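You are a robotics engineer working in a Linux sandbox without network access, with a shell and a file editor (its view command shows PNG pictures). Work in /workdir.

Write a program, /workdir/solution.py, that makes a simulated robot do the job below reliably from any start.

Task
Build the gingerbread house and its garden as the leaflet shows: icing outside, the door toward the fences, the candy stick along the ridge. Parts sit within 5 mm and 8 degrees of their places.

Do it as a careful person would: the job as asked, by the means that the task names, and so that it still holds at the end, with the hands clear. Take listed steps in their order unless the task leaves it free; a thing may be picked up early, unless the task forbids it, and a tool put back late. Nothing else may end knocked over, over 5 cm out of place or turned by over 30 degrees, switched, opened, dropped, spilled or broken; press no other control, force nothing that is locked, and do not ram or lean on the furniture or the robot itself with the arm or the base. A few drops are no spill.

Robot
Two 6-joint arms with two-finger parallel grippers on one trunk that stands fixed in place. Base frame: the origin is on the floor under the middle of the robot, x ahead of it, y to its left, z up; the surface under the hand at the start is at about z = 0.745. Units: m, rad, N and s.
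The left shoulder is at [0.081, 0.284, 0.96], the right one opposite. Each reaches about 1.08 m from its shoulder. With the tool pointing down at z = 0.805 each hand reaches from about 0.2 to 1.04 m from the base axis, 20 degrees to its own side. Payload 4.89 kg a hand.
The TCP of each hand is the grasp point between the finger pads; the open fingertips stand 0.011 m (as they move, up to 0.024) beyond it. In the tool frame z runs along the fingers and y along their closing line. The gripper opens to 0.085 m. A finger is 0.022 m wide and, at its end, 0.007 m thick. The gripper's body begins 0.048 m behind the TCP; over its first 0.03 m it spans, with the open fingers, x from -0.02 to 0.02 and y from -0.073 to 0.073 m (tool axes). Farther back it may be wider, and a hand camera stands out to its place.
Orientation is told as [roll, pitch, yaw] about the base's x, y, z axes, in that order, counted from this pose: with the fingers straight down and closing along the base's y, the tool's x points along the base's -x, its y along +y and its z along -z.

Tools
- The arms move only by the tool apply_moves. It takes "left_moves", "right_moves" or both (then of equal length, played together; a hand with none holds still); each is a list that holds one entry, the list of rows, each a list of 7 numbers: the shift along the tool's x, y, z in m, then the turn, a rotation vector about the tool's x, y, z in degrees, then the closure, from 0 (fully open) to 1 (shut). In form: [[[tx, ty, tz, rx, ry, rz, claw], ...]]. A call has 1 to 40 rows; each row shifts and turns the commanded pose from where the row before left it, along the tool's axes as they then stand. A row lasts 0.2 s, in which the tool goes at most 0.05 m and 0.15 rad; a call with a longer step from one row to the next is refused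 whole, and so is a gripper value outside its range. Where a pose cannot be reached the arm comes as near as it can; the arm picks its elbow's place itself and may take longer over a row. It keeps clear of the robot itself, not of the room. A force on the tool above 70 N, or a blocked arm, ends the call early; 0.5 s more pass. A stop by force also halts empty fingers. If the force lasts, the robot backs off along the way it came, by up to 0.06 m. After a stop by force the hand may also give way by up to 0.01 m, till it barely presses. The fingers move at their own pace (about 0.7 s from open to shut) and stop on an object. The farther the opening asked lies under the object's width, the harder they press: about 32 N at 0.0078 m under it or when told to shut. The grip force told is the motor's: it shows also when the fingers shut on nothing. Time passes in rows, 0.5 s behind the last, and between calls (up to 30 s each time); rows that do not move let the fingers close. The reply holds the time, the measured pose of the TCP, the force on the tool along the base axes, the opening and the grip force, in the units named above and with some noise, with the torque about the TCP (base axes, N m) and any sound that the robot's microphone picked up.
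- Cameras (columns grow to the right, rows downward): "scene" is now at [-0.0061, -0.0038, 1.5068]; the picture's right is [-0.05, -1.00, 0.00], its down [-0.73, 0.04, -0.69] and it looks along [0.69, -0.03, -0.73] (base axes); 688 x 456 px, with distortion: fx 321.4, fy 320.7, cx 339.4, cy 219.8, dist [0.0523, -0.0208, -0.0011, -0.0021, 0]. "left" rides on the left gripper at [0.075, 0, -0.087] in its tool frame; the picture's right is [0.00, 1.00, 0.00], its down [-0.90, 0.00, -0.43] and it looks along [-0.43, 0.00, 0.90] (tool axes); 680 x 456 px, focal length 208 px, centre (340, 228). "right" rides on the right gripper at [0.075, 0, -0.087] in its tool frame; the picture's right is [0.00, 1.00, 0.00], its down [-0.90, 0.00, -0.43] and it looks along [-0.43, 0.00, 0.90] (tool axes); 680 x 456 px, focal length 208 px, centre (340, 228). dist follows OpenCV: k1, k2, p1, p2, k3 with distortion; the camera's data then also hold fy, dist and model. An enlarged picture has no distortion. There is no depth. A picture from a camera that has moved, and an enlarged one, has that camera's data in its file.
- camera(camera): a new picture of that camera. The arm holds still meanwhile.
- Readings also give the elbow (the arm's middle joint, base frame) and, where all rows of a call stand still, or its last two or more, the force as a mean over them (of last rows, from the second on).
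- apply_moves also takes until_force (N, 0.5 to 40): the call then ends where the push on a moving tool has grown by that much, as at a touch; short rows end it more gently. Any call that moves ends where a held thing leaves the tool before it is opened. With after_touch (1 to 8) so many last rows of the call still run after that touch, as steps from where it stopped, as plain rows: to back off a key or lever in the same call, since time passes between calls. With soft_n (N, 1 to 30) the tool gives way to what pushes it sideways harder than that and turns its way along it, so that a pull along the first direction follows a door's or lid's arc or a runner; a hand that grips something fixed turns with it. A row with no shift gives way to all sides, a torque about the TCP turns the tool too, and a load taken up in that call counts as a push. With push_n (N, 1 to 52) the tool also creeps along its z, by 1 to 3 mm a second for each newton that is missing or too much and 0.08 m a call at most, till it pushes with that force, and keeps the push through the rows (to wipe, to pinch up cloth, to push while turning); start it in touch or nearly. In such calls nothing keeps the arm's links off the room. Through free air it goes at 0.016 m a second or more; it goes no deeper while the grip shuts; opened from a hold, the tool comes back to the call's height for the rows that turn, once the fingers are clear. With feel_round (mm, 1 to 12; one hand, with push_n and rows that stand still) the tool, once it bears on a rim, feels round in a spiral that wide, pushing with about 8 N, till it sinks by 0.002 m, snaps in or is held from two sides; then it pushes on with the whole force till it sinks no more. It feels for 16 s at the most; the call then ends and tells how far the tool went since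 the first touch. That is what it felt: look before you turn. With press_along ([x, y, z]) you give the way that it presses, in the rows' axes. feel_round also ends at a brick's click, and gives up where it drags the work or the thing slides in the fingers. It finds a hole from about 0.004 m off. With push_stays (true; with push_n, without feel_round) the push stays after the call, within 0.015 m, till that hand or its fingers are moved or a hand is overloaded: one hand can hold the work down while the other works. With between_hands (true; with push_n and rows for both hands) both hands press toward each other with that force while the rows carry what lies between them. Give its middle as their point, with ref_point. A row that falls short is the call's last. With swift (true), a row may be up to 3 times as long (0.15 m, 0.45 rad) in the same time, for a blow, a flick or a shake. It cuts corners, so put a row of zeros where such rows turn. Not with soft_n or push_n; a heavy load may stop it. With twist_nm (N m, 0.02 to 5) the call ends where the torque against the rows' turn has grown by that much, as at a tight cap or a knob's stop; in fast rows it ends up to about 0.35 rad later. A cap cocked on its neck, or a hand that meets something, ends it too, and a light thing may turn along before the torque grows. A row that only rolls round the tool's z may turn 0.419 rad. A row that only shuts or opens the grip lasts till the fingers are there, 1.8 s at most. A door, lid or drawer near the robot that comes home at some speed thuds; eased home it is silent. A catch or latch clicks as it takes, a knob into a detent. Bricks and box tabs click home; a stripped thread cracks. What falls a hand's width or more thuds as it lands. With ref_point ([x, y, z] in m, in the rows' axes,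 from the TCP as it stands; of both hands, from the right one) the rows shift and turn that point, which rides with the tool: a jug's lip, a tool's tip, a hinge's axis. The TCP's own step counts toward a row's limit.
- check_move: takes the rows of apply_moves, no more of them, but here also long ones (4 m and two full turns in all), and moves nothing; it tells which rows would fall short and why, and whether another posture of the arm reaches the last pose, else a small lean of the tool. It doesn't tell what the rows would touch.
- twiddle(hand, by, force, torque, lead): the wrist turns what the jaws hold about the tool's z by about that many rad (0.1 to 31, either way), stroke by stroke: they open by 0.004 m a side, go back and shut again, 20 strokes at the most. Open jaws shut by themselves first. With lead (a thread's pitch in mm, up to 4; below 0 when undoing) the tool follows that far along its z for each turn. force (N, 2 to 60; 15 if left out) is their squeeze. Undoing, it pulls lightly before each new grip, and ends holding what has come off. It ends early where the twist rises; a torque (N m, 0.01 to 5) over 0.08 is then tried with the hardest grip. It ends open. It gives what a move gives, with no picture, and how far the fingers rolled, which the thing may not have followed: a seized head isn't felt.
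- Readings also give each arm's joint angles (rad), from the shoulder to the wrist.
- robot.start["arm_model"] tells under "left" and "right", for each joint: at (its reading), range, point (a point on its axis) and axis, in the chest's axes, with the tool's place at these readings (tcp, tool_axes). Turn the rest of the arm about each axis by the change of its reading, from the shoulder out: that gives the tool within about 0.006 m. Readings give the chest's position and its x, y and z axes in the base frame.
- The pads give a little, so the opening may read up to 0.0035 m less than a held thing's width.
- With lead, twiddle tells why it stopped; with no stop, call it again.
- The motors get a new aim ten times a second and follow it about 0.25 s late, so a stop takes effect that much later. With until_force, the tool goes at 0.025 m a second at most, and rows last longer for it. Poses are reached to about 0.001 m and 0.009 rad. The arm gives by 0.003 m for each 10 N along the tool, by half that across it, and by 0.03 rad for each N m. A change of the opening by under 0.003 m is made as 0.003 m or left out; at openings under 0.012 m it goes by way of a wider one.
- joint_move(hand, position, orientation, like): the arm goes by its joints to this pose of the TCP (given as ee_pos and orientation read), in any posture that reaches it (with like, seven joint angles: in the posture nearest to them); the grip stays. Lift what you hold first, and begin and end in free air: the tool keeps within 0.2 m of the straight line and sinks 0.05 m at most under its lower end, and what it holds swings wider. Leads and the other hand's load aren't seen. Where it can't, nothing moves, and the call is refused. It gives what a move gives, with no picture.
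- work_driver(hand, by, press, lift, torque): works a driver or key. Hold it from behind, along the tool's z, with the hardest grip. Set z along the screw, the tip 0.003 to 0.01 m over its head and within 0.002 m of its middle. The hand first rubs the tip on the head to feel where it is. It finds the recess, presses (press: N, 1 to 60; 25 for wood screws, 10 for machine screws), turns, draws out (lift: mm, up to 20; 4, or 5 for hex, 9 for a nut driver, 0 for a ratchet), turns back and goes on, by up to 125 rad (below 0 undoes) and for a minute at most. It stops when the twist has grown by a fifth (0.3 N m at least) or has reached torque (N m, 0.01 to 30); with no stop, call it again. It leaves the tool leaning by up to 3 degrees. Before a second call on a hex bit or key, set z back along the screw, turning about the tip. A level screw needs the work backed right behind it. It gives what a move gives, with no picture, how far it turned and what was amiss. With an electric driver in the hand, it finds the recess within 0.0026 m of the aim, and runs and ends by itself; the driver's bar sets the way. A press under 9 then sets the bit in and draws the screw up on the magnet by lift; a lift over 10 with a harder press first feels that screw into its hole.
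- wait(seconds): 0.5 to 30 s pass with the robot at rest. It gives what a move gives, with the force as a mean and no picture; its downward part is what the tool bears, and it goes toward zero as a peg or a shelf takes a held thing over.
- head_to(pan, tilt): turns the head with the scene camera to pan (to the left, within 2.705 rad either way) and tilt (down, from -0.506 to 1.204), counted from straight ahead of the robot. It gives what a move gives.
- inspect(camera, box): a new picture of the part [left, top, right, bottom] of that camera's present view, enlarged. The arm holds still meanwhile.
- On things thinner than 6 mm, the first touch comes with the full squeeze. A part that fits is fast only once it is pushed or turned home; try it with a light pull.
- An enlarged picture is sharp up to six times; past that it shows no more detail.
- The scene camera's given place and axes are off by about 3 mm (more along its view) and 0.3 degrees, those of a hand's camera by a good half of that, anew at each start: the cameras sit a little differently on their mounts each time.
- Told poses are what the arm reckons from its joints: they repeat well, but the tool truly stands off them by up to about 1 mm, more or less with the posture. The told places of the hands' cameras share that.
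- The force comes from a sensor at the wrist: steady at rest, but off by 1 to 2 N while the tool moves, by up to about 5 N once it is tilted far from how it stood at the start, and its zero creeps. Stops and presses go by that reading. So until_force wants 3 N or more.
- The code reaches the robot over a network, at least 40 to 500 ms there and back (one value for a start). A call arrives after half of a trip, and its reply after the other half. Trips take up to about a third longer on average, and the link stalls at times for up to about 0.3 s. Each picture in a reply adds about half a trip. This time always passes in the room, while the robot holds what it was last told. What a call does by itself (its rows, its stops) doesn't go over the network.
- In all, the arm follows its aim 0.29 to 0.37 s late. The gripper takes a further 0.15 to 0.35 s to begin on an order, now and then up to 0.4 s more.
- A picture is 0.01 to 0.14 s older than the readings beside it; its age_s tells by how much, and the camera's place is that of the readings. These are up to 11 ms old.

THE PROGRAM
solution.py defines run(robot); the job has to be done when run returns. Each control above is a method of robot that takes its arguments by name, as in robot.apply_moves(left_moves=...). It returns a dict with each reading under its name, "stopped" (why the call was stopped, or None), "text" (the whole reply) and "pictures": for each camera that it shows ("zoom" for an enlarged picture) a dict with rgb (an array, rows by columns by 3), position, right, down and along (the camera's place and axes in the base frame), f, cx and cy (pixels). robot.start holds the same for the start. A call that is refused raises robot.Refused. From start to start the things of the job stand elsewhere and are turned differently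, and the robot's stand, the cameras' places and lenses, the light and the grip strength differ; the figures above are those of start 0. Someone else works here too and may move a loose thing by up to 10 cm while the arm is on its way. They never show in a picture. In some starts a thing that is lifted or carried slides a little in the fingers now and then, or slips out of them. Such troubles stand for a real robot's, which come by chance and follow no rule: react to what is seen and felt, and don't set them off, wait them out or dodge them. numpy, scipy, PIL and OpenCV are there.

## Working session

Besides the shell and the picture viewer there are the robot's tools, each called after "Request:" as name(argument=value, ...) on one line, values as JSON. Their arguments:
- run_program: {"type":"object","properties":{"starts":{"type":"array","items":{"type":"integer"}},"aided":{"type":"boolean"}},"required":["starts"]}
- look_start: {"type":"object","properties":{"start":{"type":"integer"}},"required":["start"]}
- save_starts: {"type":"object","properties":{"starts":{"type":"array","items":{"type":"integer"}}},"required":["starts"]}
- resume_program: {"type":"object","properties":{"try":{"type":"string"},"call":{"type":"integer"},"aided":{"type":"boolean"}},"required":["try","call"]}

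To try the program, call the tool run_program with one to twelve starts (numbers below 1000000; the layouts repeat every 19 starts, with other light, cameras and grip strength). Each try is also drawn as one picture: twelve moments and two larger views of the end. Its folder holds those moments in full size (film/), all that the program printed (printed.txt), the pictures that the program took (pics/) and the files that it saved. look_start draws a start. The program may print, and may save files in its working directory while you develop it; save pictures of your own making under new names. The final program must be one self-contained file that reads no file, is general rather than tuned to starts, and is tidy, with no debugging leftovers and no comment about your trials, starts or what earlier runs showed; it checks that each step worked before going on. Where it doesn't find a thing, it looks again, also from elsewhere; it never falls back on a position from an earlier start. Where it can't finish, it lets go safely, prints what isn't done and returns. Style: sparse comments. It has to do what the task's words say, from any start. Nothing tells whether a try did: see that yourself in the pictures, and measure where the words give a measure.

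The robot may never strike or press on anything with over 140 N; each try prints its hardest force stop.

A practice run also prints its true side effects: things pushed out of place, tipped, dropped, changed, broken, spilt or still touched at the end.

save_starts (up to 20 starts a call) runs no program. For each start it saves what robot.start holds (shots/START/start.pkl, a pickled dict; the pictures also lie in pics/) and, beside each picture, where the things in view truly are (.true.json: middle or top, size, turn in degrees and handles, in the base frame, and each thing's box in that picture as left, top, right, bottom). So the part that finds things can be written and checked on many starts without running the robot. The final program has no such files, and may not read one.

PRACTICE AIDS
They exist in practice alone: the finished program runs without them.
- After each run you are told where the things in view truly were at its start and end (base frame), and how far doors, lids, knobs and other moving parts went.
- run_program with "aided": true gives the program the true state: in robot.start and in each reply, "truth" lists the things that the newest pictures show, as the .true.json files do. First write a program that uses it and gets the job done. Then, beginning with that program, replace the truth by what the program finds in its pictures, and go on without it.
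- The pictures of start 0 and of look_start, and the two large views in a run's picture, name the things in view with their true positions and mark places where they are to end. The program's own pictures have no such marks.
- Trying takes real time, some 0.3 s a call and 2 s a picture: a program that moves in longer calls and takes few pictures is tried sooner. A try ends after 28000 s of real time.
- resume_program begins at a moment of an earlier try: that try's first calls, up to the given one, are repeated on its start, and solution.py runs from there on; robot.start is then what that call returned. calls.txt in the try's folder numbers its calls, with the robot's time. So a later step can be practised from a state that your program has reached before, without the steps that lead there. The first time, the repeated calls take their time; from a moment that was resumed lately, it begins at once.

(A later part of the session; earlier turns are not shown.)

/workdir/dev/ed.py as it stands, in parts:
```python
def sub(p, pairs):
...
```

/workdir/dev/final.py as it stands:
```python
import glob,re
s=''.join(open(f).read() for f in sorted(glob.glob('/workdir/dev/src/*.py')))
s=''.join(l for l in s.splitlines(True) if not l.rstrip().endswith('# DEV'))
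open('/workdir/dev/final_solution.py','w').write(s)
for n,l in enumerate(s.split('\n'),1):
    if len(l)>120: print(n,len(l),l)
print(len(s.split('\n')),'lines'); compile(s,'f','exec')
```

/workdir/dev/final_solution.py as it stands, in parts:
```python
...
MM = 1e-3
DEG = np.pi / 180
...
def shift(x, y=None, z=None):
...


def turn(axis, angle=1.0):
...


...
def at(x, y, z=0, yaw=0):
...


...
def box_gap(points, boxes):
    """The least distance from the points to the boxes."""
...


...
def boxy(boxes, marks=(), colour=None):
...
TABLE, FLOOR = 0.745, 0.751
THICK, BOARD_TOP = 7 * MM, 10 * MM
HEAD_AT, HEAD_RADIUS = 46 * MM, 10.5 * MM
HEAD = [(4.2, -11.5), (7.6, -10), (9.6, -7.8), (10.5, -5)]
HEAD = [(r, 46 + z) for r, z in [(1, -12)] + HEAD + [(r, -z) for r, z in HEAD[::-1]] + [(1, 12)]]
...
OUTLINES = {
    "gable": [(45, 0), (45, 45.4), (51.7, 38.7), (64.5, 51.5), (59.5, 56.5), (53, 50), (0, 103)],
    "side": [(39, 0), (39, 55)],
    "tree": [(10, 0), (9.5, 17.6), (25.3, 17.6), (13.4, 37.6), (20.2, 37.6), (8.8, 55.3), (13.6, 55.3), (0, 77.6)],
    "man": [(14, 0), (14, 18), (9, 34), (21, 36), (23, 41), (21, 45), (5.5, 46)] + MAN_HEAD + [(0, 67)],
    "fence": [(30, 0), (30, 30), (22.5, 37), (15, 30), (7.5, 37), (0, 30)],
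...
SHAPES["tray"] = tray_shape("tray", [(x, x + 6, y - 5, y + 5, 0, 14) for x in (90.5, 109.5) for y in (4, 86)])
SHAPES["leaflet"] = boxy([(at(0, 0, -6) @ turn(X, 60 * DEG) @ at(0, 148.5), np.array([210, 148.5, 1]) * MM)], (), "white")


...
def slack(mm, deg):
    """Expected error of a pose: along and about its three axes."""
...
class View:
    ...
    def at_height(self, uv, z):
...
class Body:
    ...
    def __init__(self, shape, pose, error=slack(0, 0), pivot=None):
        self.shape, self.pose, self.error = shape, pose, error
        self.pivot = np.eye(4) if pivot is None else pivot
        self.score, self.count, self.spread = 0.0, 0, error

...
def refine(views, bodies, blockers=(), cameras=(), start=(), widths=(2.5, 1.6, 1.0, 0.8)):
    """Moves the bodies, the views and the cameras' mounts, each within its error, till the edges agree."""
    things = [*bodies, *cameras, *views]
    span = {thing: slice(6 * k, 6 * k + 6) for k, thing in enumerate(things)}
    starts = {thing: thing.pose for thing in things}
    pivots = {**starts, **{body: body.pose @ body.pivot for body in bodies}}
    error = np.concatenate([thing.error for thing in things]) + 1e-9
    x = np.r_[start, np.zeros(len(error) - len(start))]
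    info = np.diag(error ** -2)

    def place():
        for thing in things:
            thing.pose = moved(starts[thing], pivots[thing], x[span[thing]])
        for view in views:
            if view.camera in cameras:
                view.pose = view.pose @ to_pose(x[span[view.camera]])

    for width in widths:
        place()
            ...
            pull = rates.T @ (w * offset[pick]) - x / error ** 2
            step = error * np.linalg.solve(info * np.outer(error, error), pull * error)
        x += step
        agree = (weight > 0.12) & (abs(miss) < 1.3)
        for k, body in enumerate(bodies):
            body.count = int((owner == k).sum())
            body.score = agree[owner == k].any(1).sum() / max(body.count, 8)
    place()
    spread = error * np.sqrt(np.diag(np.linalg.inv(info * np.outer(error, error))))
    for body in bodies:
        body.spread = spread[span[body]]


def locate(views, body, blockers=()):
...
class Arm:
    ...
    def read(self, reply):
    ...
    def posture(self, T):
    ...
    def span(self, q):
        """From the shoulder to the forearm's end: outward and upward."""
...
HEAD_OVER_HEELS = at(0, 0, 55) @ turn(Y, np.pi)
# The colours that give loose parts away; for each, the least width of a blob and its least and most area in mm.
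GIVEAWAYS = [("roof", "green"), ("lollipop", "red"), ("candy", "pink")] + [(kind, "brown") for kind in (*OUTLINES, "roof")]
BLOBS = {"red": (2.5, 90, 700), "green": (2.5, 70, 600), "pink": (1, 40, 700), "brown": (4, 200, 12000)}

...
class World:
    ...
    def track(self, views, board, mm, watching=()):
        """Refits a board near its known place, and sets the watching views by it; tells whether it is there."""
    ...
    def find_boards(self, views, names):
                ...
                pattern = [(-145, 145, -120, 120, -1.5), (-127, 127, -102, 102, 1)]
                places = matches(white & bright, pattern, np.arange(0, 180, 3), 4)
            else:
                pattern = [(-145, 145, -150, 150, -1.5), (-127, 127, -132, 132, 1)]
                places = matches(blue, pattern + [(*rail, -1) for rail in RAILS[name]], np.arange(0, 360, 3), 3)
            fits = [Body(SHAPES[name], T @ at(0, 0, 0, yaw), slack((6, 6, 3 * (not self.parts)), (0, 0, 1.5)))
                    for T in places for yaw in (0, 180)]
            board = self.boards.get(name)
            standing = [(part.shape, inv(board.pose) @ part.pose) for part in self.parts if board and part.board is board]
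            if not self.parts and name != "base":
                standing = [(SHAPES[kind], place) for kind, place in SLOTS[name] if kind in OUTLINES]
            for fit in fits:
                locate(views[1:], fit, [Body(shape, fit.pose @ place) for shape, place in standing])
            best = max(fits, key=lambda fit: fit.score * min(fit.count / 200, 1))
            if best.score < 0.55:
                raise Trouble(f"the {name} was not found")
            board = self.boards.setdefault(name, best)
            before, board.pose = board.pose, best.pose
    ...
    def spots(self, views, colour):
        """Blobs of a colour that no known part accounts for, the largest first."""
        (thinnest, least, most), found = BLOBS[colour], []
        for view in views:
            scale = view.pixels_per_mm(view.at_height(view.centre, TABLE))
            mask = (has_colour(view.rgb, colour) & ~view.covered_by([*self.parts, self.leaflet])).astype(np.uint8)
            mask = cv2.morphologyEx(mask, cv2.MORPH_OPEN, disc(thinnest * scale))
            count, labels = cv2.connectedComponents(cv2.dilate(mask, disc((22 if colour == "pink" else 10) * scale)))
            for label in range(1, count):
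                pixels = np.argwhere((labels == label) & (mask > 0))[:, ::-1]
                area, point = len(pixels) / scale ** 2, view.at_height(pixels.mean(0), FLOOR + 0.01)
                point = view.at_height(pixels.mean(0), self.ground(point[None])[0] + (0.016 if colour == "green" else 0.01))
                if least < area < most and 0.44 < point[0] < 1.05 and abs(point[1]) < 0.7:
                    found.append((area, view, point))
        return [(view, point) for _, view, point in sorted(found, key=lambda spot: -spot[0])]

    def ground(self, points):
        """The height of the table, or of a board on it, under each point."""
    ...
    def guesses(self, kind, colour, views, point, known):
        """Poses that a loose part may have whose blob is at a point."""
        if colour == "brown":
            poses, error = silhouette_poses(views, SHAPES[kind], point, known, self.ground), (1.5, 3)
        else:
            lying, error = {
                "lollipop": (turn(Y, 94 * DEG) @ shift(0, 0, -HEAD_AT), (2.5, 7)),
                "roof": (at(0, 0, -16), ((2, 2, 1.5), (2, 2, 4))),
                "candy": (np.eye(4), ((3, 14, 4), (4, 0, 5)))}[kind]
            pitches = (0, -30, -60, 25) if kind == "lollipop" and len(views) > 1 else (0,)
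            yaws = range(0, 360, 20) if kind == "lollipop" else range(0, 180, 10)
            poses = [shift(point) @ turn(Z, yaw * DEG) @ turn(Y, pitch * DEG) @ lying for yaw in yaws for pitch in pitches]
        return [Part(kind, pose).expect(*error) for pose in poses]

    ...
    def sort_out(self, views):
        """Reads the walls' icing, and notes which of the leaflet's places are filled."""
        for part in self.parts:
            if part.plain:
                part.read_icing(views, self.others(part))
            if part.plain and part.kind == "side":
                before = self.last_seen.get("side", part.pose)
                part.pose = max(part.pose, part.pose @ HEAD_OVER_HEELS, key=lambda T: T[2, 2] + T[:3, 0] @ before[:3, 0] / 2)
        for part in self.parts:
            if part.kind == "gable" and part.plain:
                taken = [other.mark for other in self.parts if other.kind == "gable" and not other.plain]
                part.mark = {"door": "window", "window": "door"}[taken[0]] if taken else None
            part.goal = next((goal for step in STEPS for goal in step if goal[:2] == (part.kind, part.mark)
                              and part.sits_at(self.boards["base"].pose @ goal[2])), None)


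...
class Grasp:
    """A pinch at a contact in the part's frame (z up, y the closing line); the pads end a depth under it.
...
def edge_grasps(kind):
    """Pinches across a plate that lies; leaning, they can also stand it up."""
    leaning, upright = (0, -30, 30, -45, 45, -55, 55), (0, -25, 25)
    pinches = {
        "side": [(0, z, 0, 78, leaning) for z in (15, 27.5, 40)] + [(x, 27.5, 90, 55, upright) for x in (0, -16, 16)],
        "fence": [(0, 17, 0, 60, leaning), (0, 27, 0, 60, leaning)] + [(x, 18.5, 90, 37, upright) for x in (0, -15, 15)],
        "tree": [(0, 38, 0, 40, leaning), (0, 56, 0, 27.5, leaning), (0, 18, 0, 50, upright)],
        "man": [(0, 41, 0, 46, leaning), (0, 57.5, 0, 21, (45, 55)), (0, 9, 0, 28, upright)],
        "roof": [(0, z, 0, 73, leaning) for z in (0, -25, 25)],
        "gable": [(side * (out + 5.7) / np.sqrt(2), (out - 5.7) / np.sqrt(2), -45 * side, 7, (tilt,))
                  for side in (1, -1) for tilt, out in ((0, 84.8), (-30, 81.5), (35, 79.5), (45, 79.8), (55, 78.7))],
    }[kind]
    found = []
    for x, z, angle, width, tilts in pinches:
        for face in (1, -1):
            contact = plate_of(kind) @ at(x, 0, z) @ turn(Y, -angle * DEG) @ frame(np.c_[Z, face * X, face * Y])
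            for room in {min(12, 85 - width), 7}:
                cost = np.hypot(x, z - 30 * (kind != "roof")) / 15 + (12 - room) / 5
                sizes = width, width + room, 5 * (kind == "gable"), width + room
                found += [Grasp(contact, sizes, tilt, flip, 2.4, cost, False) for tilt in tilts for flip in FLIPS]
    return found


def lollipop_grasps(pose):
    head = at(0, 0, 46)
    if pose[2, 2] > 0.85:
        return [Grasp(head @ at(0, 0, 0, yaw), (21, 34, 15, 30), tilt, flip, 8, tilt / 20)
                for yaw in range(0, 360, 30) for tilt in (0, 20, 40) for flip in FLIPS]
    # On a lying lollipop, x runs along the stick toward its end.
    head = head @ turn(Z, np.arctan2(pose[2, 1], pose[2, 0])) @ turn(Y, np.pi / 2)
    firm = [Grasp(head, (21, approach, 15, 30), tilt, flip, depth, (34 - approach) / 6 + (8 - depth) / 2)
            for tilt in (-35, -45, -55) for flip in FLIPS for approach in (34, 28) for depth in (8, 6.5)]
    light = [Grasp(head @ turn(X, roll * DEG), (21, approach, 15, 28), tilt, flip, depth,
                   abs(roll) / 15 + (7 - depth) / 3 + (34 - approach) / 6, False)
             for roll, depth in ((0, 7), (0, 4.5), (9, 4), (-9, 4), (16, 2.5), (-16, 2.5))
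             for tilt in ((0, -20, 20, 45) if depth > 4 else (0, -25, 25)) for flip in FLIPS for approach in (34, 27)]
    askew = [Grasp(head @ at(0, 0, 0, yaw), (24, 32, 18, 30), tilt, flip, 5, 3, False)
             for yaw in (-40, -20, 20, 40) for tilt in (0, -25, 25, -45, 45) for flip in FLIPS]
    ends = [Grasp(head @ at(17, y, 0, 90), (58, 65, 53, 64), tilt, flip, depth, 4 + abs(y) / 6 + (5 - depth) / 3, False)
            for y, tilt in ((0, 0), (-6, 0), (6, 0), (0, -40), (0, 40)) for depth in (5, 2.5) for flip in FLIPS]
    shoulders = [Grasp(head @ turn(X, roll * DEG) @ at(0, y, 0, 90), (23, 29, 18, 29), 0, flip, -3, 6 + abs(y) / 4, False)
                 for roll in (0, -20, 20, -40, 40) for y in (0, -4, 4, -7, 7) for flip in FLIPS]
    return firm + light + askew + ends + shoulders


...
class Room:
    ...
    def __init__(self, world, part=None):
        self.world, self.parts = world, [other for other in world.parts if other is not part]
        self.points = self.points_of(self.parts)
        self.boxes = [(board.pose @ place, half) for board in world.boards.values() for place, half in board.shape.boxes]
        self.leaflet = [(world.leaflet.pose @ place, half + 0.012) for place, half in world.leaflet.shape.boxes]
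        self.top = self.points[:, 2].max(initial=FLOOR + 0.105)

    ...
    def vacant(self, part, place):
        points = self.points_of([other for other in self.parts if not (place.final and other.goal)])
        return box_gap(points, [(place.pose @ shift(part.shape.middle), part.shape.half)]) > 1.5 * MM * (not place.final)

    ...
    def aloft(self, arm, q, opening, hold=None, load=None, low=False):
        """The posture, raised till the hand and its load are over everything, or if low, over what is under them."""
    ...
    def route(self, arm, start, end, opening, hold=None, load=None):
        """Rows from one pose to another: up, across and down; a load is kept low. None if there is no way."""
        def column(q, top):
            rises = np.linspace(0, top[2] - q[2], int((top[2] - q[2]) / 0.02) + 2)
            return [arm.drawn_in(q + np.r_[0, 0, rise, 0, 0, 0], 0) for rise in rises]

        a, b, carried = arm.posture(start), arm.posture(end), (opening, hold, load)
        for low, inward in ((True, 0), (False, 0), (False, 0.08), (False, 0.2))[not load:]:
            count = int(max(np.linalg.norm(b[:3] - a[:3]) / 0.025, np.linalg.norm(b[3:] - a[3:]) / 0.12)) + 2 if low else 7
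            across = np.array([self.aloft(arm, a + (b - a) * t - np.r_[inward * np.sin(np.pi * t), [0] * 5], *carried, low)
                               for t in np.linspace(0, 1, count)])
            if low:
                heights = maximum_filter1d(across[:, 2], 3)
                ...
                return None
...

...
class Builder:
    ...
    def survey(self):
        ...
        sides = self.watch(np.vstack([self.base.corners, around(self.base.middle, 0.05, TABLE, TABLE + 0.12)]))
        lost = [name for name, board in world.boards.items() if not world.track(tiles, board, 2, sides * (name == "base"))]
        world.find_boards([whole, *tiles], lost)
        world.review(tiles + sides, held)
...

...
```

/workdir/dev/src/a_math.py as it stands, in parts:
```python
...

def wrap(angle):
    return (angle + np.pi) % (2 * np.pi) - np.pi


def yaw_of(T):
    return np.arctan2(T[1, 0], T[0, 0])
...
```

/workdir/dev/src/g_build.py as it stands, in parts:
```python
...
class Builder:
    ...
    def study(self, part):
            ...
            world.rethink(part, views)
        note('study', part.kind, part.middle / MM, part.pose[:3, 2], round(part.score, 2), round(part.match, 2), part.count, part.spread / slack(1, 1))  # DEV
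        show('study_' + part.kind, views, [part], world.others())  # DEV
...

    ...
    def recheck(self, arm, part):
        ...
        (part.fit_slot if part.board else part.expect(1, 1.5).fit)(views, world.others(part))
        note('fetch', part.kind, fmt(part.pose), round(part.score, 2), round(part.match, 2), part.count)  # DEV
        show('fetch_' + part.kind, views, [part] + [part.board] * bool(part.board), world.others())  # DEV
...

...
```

```bash
cd /workdir; cat > /tmp/tidy.py <<'EOF'
exec(open('/workdir/dev/ed.py').read())
sub('b_shapes.py',[
('''SHAPES["leaflet"] = boxy([(at(0, 0, -6) @ turn(X, 60 * DEG) @ at(0, 148.5), np.array([210, 148.5, 1]) * MM)], (), "white")''',
'''SHAPES["leaflet"] = boxy([(at(0, 0, -6) @ turn(X, 60 * DEG) @ at(0, 148.5), np.array([210, 148.5, 1]) * MM)],
                         colour="white")'''),
('THICK, BOARD_TOP = 7 * MM, 10 * MM\nHEAD_AT, HEAD_RADIUS = 46 * MM, 10.5 * MM\n','BOARD_TOP, HEAD_AT = 10 * MM, 46 * MM\n'),
])
sub('c_vision.py',[
('self.score, self.count, self.spread = 0.0, 0, error','self.score, self.count = 0.0, 0'),
('''    info = np.diag(error ** -2)

    def place''','''
    def place'''),
('''    place()
    spread = error * np.sqrt(np.diag(np.linalg.inv(info * np.outer(error, error))))
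    for body in bodies:
        body.spread = spread[span[body]]
''','''    place()
'''),
])
sub('e_world.py',[
('''GIVEAWAYS = [("roof", "green"), ("lollipop", "red"), ("candy", "pink")] + [(kind, "brown") for kind in (*OUTLINES, "roof")]''',
'''GIVEAWAYS = [("roof", "green"), ("lollipop", "red"), ("candy", "pink")]
GIVEAWAYS += [(kind, "brown") for kind in (*OUTLINES, "roof")]'''),
('''            standing = [(part.shape, inv(board.pose) @ part.pose) for part in self.parts if board and part.board is board]''',
'''            standing = [(part.shape, inv(board.pose) @ part.pose)
                        for part in self.parts if board and part.board is board]'''),
('''                point = view.at_height(pixels.mean(0), self.ground(point[None])[0] + (0.016 if colour == "green" else 0.01))''',
'''                height = self.ground(point[None])[0] + (0.016 if colour == "green" else 0.01)
                point = view.at_height(pixels.mean(0), height)'''),
('''            poses = [shift(point) @ turn(Z, yaw * DEG) @ turn(Y, pitch * DEG) @ lying for yaw in yaws for pitch in pitches]''',
'''            poses = [shift(point) @ turn(Z, yaw * DEG) @ turn(Y, pitch * DEG) @ lying
                     for yaw in yaws for pitch in pitches]'''),
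('''                part.pose = max(part.pose, part.pose @ HEAD_OVER_HEELS, key=lambda T: T[2, 2] + T[:3, 0] @ before[:3, 0] / 2)''',
'''                part.pose = max(part.pose, part.pose @ HEAD_OVER_HEELS,
                                key=lambda T: T[2, 2] + T[:3, 0] @ before[:3, 0] / 2)'''),
])
sub('f_plan.py',[
('''        "fence": [(0, 17, 0, 60, leaning), (0, 27, 0, 60, leaning)] + [(x, 18.5, 90, 37, upright) for x in (0, -15, 15)],''',
'''        "fence": [(0, z, 0, 60, leaning) for z in (17, 27)] + [(x, 18.5, 90, 37, upright) for x in (0, -15, 15)],'''),
('''    shoulders = [Grasp(head @ turn(X, roll * DEG) @ at(0, y, 0, 90), (23, 29, 18, 29), 0, flip, -3, 6 + abs(y) / 4, False)
                 for roll''','''    shoulders = [Grasp(head @ turn(X, roll * DEG) @ at(0, y, 0, 90), (23, 29, 18, 29), 0, flip, -3,
                       6 + abs(y) / 4, False)
                 for roll'''),
('''        self.boxes = [(board.pose @ place, half) for board in world.boards.values() for place, half in board.shape.boxes]''',
'''        self.boxes = [(board.pose @ place, half)
                      for board in world.boards.values() for place, half in board.shape.boxes]'''),
('''        return box_gap(points, [(place.pose @ shift(part.shape.middle), part.shape.half)]) > 1.5 * MM * (not place.final)''',
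'''        bounds = place.pose @ shift(part.shape.middle), part.shape.half
        return box_gap(points, [bounds]) > (0 if place.final else 1.5 * MM)'''),
('''            count = int(max(np.linalg.norm(b[:3] - a[:3]) / 0.025, np.linalg.norm(b[3:] - a[3:]) / 0.12)) + 2 if low else 7
            across = np.array([self.aloft(arm, a + (b - a) * t - np.r_[inward * np.sin(np.pi * t), [0] * 5], *carried, low)
                               for t in np.linspace(0, 1, count)])
''','''            bowed = [a + (b - a) * t - np.r_[inward * np.sin(np.pi * t), [0] * 5]
                     for t in np.linspace(0, 1, count if low else 7)]
            across = np.array([self.aloft(arm, q, *carried, low) for q in bowed])
'''),
('''        a, b, carried = arm.posture(start), arm.posture(end), (opening, hold, load)
''','''        a, b, carried = arm.posture(start), arm.posture(end), (opening, hold, load)
        count = int(max(np.linalg.norm(b[:3] - a[:3]) / 0.025, np.linalg.norm(b[3:] - a[3:]) / 0.12)) + 2
'''),
])
sub('g_build.py',[
('''        lost = [name for name, board in world.boards.items() if not world.track(tiles, board, 2, sides * (name == "base"))]''',
'''        lost = [name for name, board in world.boards.items()
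                if not world.track(tiles, board, 2, sides * (name == "base"))]'''),
(', part.count, part.spread / slack(1, 1))  # DEV',', part.count)  # DEV'),
])
EOF
python3 /tmp/tidy.py && python3 dev/final.py
cat > /tmp/unused.py <<'EOF'
import ast,collections,builtins
src=open('/workdir/dev/final_solution.py').read()
t=ast.parse(src)
names=collections.Counter(); attrs=collections.Counter(); sattrs=collections.Counter()
for n in ast.walk(t):
    if isinstance(n,ast.Name) and isinstance(n.ctx,ast.Load): names[n.id]+=1
    if isinstance(n,ast.Attribute):
        (attrs if isinstance(n.ctx,ast.Load) else sattrs)[n.attr]+=1
glob=set()
for n in t.body:
    if isinstance(n,(ast.FunctionDef,ast.ClassDef)): glob.add(n.name)
    elif isinstance(n,(ast.Import,ast.ImportFrom)): glob|={(a.asname or a.name) for a in n.names}
    else:
        for m in ast.walk(n):
            if isinstance(m,ast.Name) and isinstance(m.ctx,ast.Store): glob.add(m.id)
print('unused globals',[g for g in glob if not names[g]])
print('unused attrs',[a for a in sattrs if not attrs[a]])
for c in t.body:
    if isinstance(c,ast.ClassDef):
        print(c.name,[f.name for f in c.body if isinstance(f,ast.FunctionDef) and not attrs[f.name] and f.name!='__init__'])
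def fns(n):
    for m in ast.walk(n):
        if isinstance(m,ast.FunctionDef): yield m
allst=set()
for f in fns(t):
    st={m.id for m in ast.walk(f) if isinstance(m,ast.Name) and isinstance(m.ctx,ast.Store)}|{a.arg for m in ast.walk(f) if isinstance(m,ast.arguments) for a in m.args+m.kwonlyargs+([m.vararg] if m.vararg else [])+([m.kwarg] if m.kwarg else [])}|{m.name for m in ast.walk(f) if isinstance(m,ast.FunctionDef) and m is not f}|{m.name for m in ast.walk(f) if isinstance(m,ast.ExceptHandler) and m.name}
    ld={m.id for m in ast.walk(f) if isinstance(m,ast.Name) and isinstance(m.ctx,ast.Load)}
    u=st-ld-{'_','self'}
    if u: print('unused local',f.name,u)
    und=ld-st-glob-set(dir(builtins))
    if und: print('undefined?',f.name,und)
EOF
python3 /tmp/unused.py
```

```text
2025 lines
unused globals ['run', '_', 'wrap']
unused attrs []
Shape []
View []
Body []
Camera []
Trouble []
Mishap []
Arm []
Part []
World []
Grasp []
Room []
Place []
Plan []
Planner []
Builder []
undefined? place {'pivots', 'things', 'span', 'starts', 'views', 'cameras'}
undefined? worth {'rng', 'layers', 'ground', 'point', 'views', 'shape'}
undefined? worth {'views', 'blockers', 'self'}
undefined? column {'arm'}
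undefined? distance {'spots'}
undefined? adopt {'boards', 'self', 'scene', 'views', 'world'}
undefined? height {'arm'}
undefined? low_point {'arm', 'corners'}
```

```bash
cd /workdir; cat dev/t46.py; nproc; cat runs/036_start119/printed.txt; ls runs/036_start119 | head -20
```

```text
import sys
exec(open('/workdir/dev/replay.py').read().replace('/tmp/rp','/tmp/rp_'+sys.argv[1]))
CAP=1e9
for run in sys.argv[2:]:
    r=Replay(run); b=Builder(r)
    if sys.argv[1]=='old':
        for c in b.cameras.values(): c.offset=np.zeros(3)
    vs=[]; _refine=refine
    def spy(views,*a,**k):
        if len(views)==9: vs[:]=views
        return _refine(views,*a,**k)
    refine=spy; b.calibrate(); refine=_refine
    res=np.array([fmt(inv(v.told@v.camera.pose)@v.pose) for v in vs[3:]])
    # where each hand's views put the base
    out=[]
    for k in (3,6):
        own=[copy(v) for v in vs[k:k+3]]
        for v in own: v.pose=v.told@v.camera.pose
        out.append([fmt(locate([v],Body(b.base.shape,b.base.pose,slack((2,2,1),(0.1,0.1,0.3)))).pose)[:3] for v in own])
    out=np.array(out)
    print(sys.argv[1],run,'l-r',out[0].mean(0)-out[1].mean(0),'scatter',out.std(1).mean().round(2),[fmt(c.pose)[:3] for c in b.cameras.values()],flush=True)
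2
Looking again: a lollipop is not where it was.
Looking again: a lollipop slipped out of the fingers.
calls.pkl
calls.txt
film
film.png
log.txt
pics
printed.txt
s028_survey.jpg
s032_fetch_gable.jpg
s036_fetch_gable.jpg
s056_sight_gable.jpg
s060_sight_gable.jpg
s068_placed_gable.jpg
s072_fetch_gable.jpg
s076_fetch_gable.jpg
s088_sight_gable.jpg
s092_sight_gable.jpg
s097_sight_gable.jpg
s106_placed_gable.jpg
s110_fetch_side.jpg
```

```bash
cd /workdir; cat > /tmp/t2.py <<'EOF'
exec(open('/workdir/dev/ed.py').read())
sub('a_math.py',[('''def wrap(angle):
    return (angle + np.pi) % (2 * np.pi) - np.pi


''','')])
EOF
python3 /tmp/t2.py; grep -n "wrap" dev/src/* dev/devlib.py; sh dev/mk.sh; python3 dev/final.py; cat dev/replay.py | head -40; time python3 dev/t46.py new 036_start119
```

```text
2021 lines
# usage: exec this; r = Replay('runs/013_start5'); run code with it inside /tmp/rp
import pickle,os,sys,glob,time
os.environ['REPLAY']='1'; os.makedirs('/tmp/rp',exist_ok=True); os.chdir('/tmp/rp'); os.system('rm -f /tmp/rp/*')
for f in sorted(glob.glob('/workdir/dev/src/*.py'))+['/workdir/dev/devlib.py']: exec(compile(open(f).read(),f,'exec'))
np.set_printoptions(precision=2,suppress=True,linewidth=200)
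class End(Exception): pass
class Replay:
    class Refused(Exception): pass
    def __init__(s,run):
        s.L=[]; f=open(f'/workdir/runs/{run}/calls.pkl','rb')
        try:
            while 1: s.L.append(pickle.load(f))
        except EOFError: pass
        s.k=0; s.start=s.get(0)
    def get(s,k):
        r=dict(s.L[k][2]); r['pictures']={c:{**p,'rgb':cv2.imdecode(p['rgb'],1)} for c,p in r['pictures'].items()}; return r
    def __getattr__(s,name):
        def call(**kw):
            if name=='apply_moves':
                if s.k+1>=len(s.L): raise End
                if s.L[s.k+1][0]!=name:
                    return s.get(max(k for k in range(s.k+1) if s.L[k][0] in(name,'start')))
            else:
                while s.k+1<len(s.L) and s.L[s.k+1][0]!=name: s.k+=1
            s.k+=1
            if s.k>=len(s.L): raise End
            return s.get(s.k)
        return call
def sheet(ims,c,name='a',s=1):
    ims=[cv2.resize(i,None,fx=s,fy=s,interpolation=cv2.INTER_AREA) for i in ims]
    H=max(i.shape[0] for i in ims);W=max(i.shape[1] for i in ims)
    o=np.zeros((H*((len(ims)+c-1)//c),W*c,3),np.uint8)
    for k,i in enumerate(ims): o[k//c*H:k//c*H+i.shape[0],k%c*W:k%c*W+i.shape[1]]=i
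    cv2.imwrite(f'/workdir/v/{name}.png',o)
new 036_start119 l-r [ 0.36 -0.17 -0.01] scatter 0.07 [array([-0.16, -0.71, -1.89]), array([ 1.68, -0.22,  2.87])]
real	0m9.741s
user	0m17.236s
sys	0m0.257s
```

```bash
cd /workdir; cp dev/final_solution.py solution.py; cp solution.py dev/sol_037_final.py; python3 -c "import solution; print('ok')"; grep -n "DEV\|note(\|pickle\|show(" solution.py; df -h /workdir | tail -1
```

```text
ok
/dev/vda        252G   12G   71G  14% /
```

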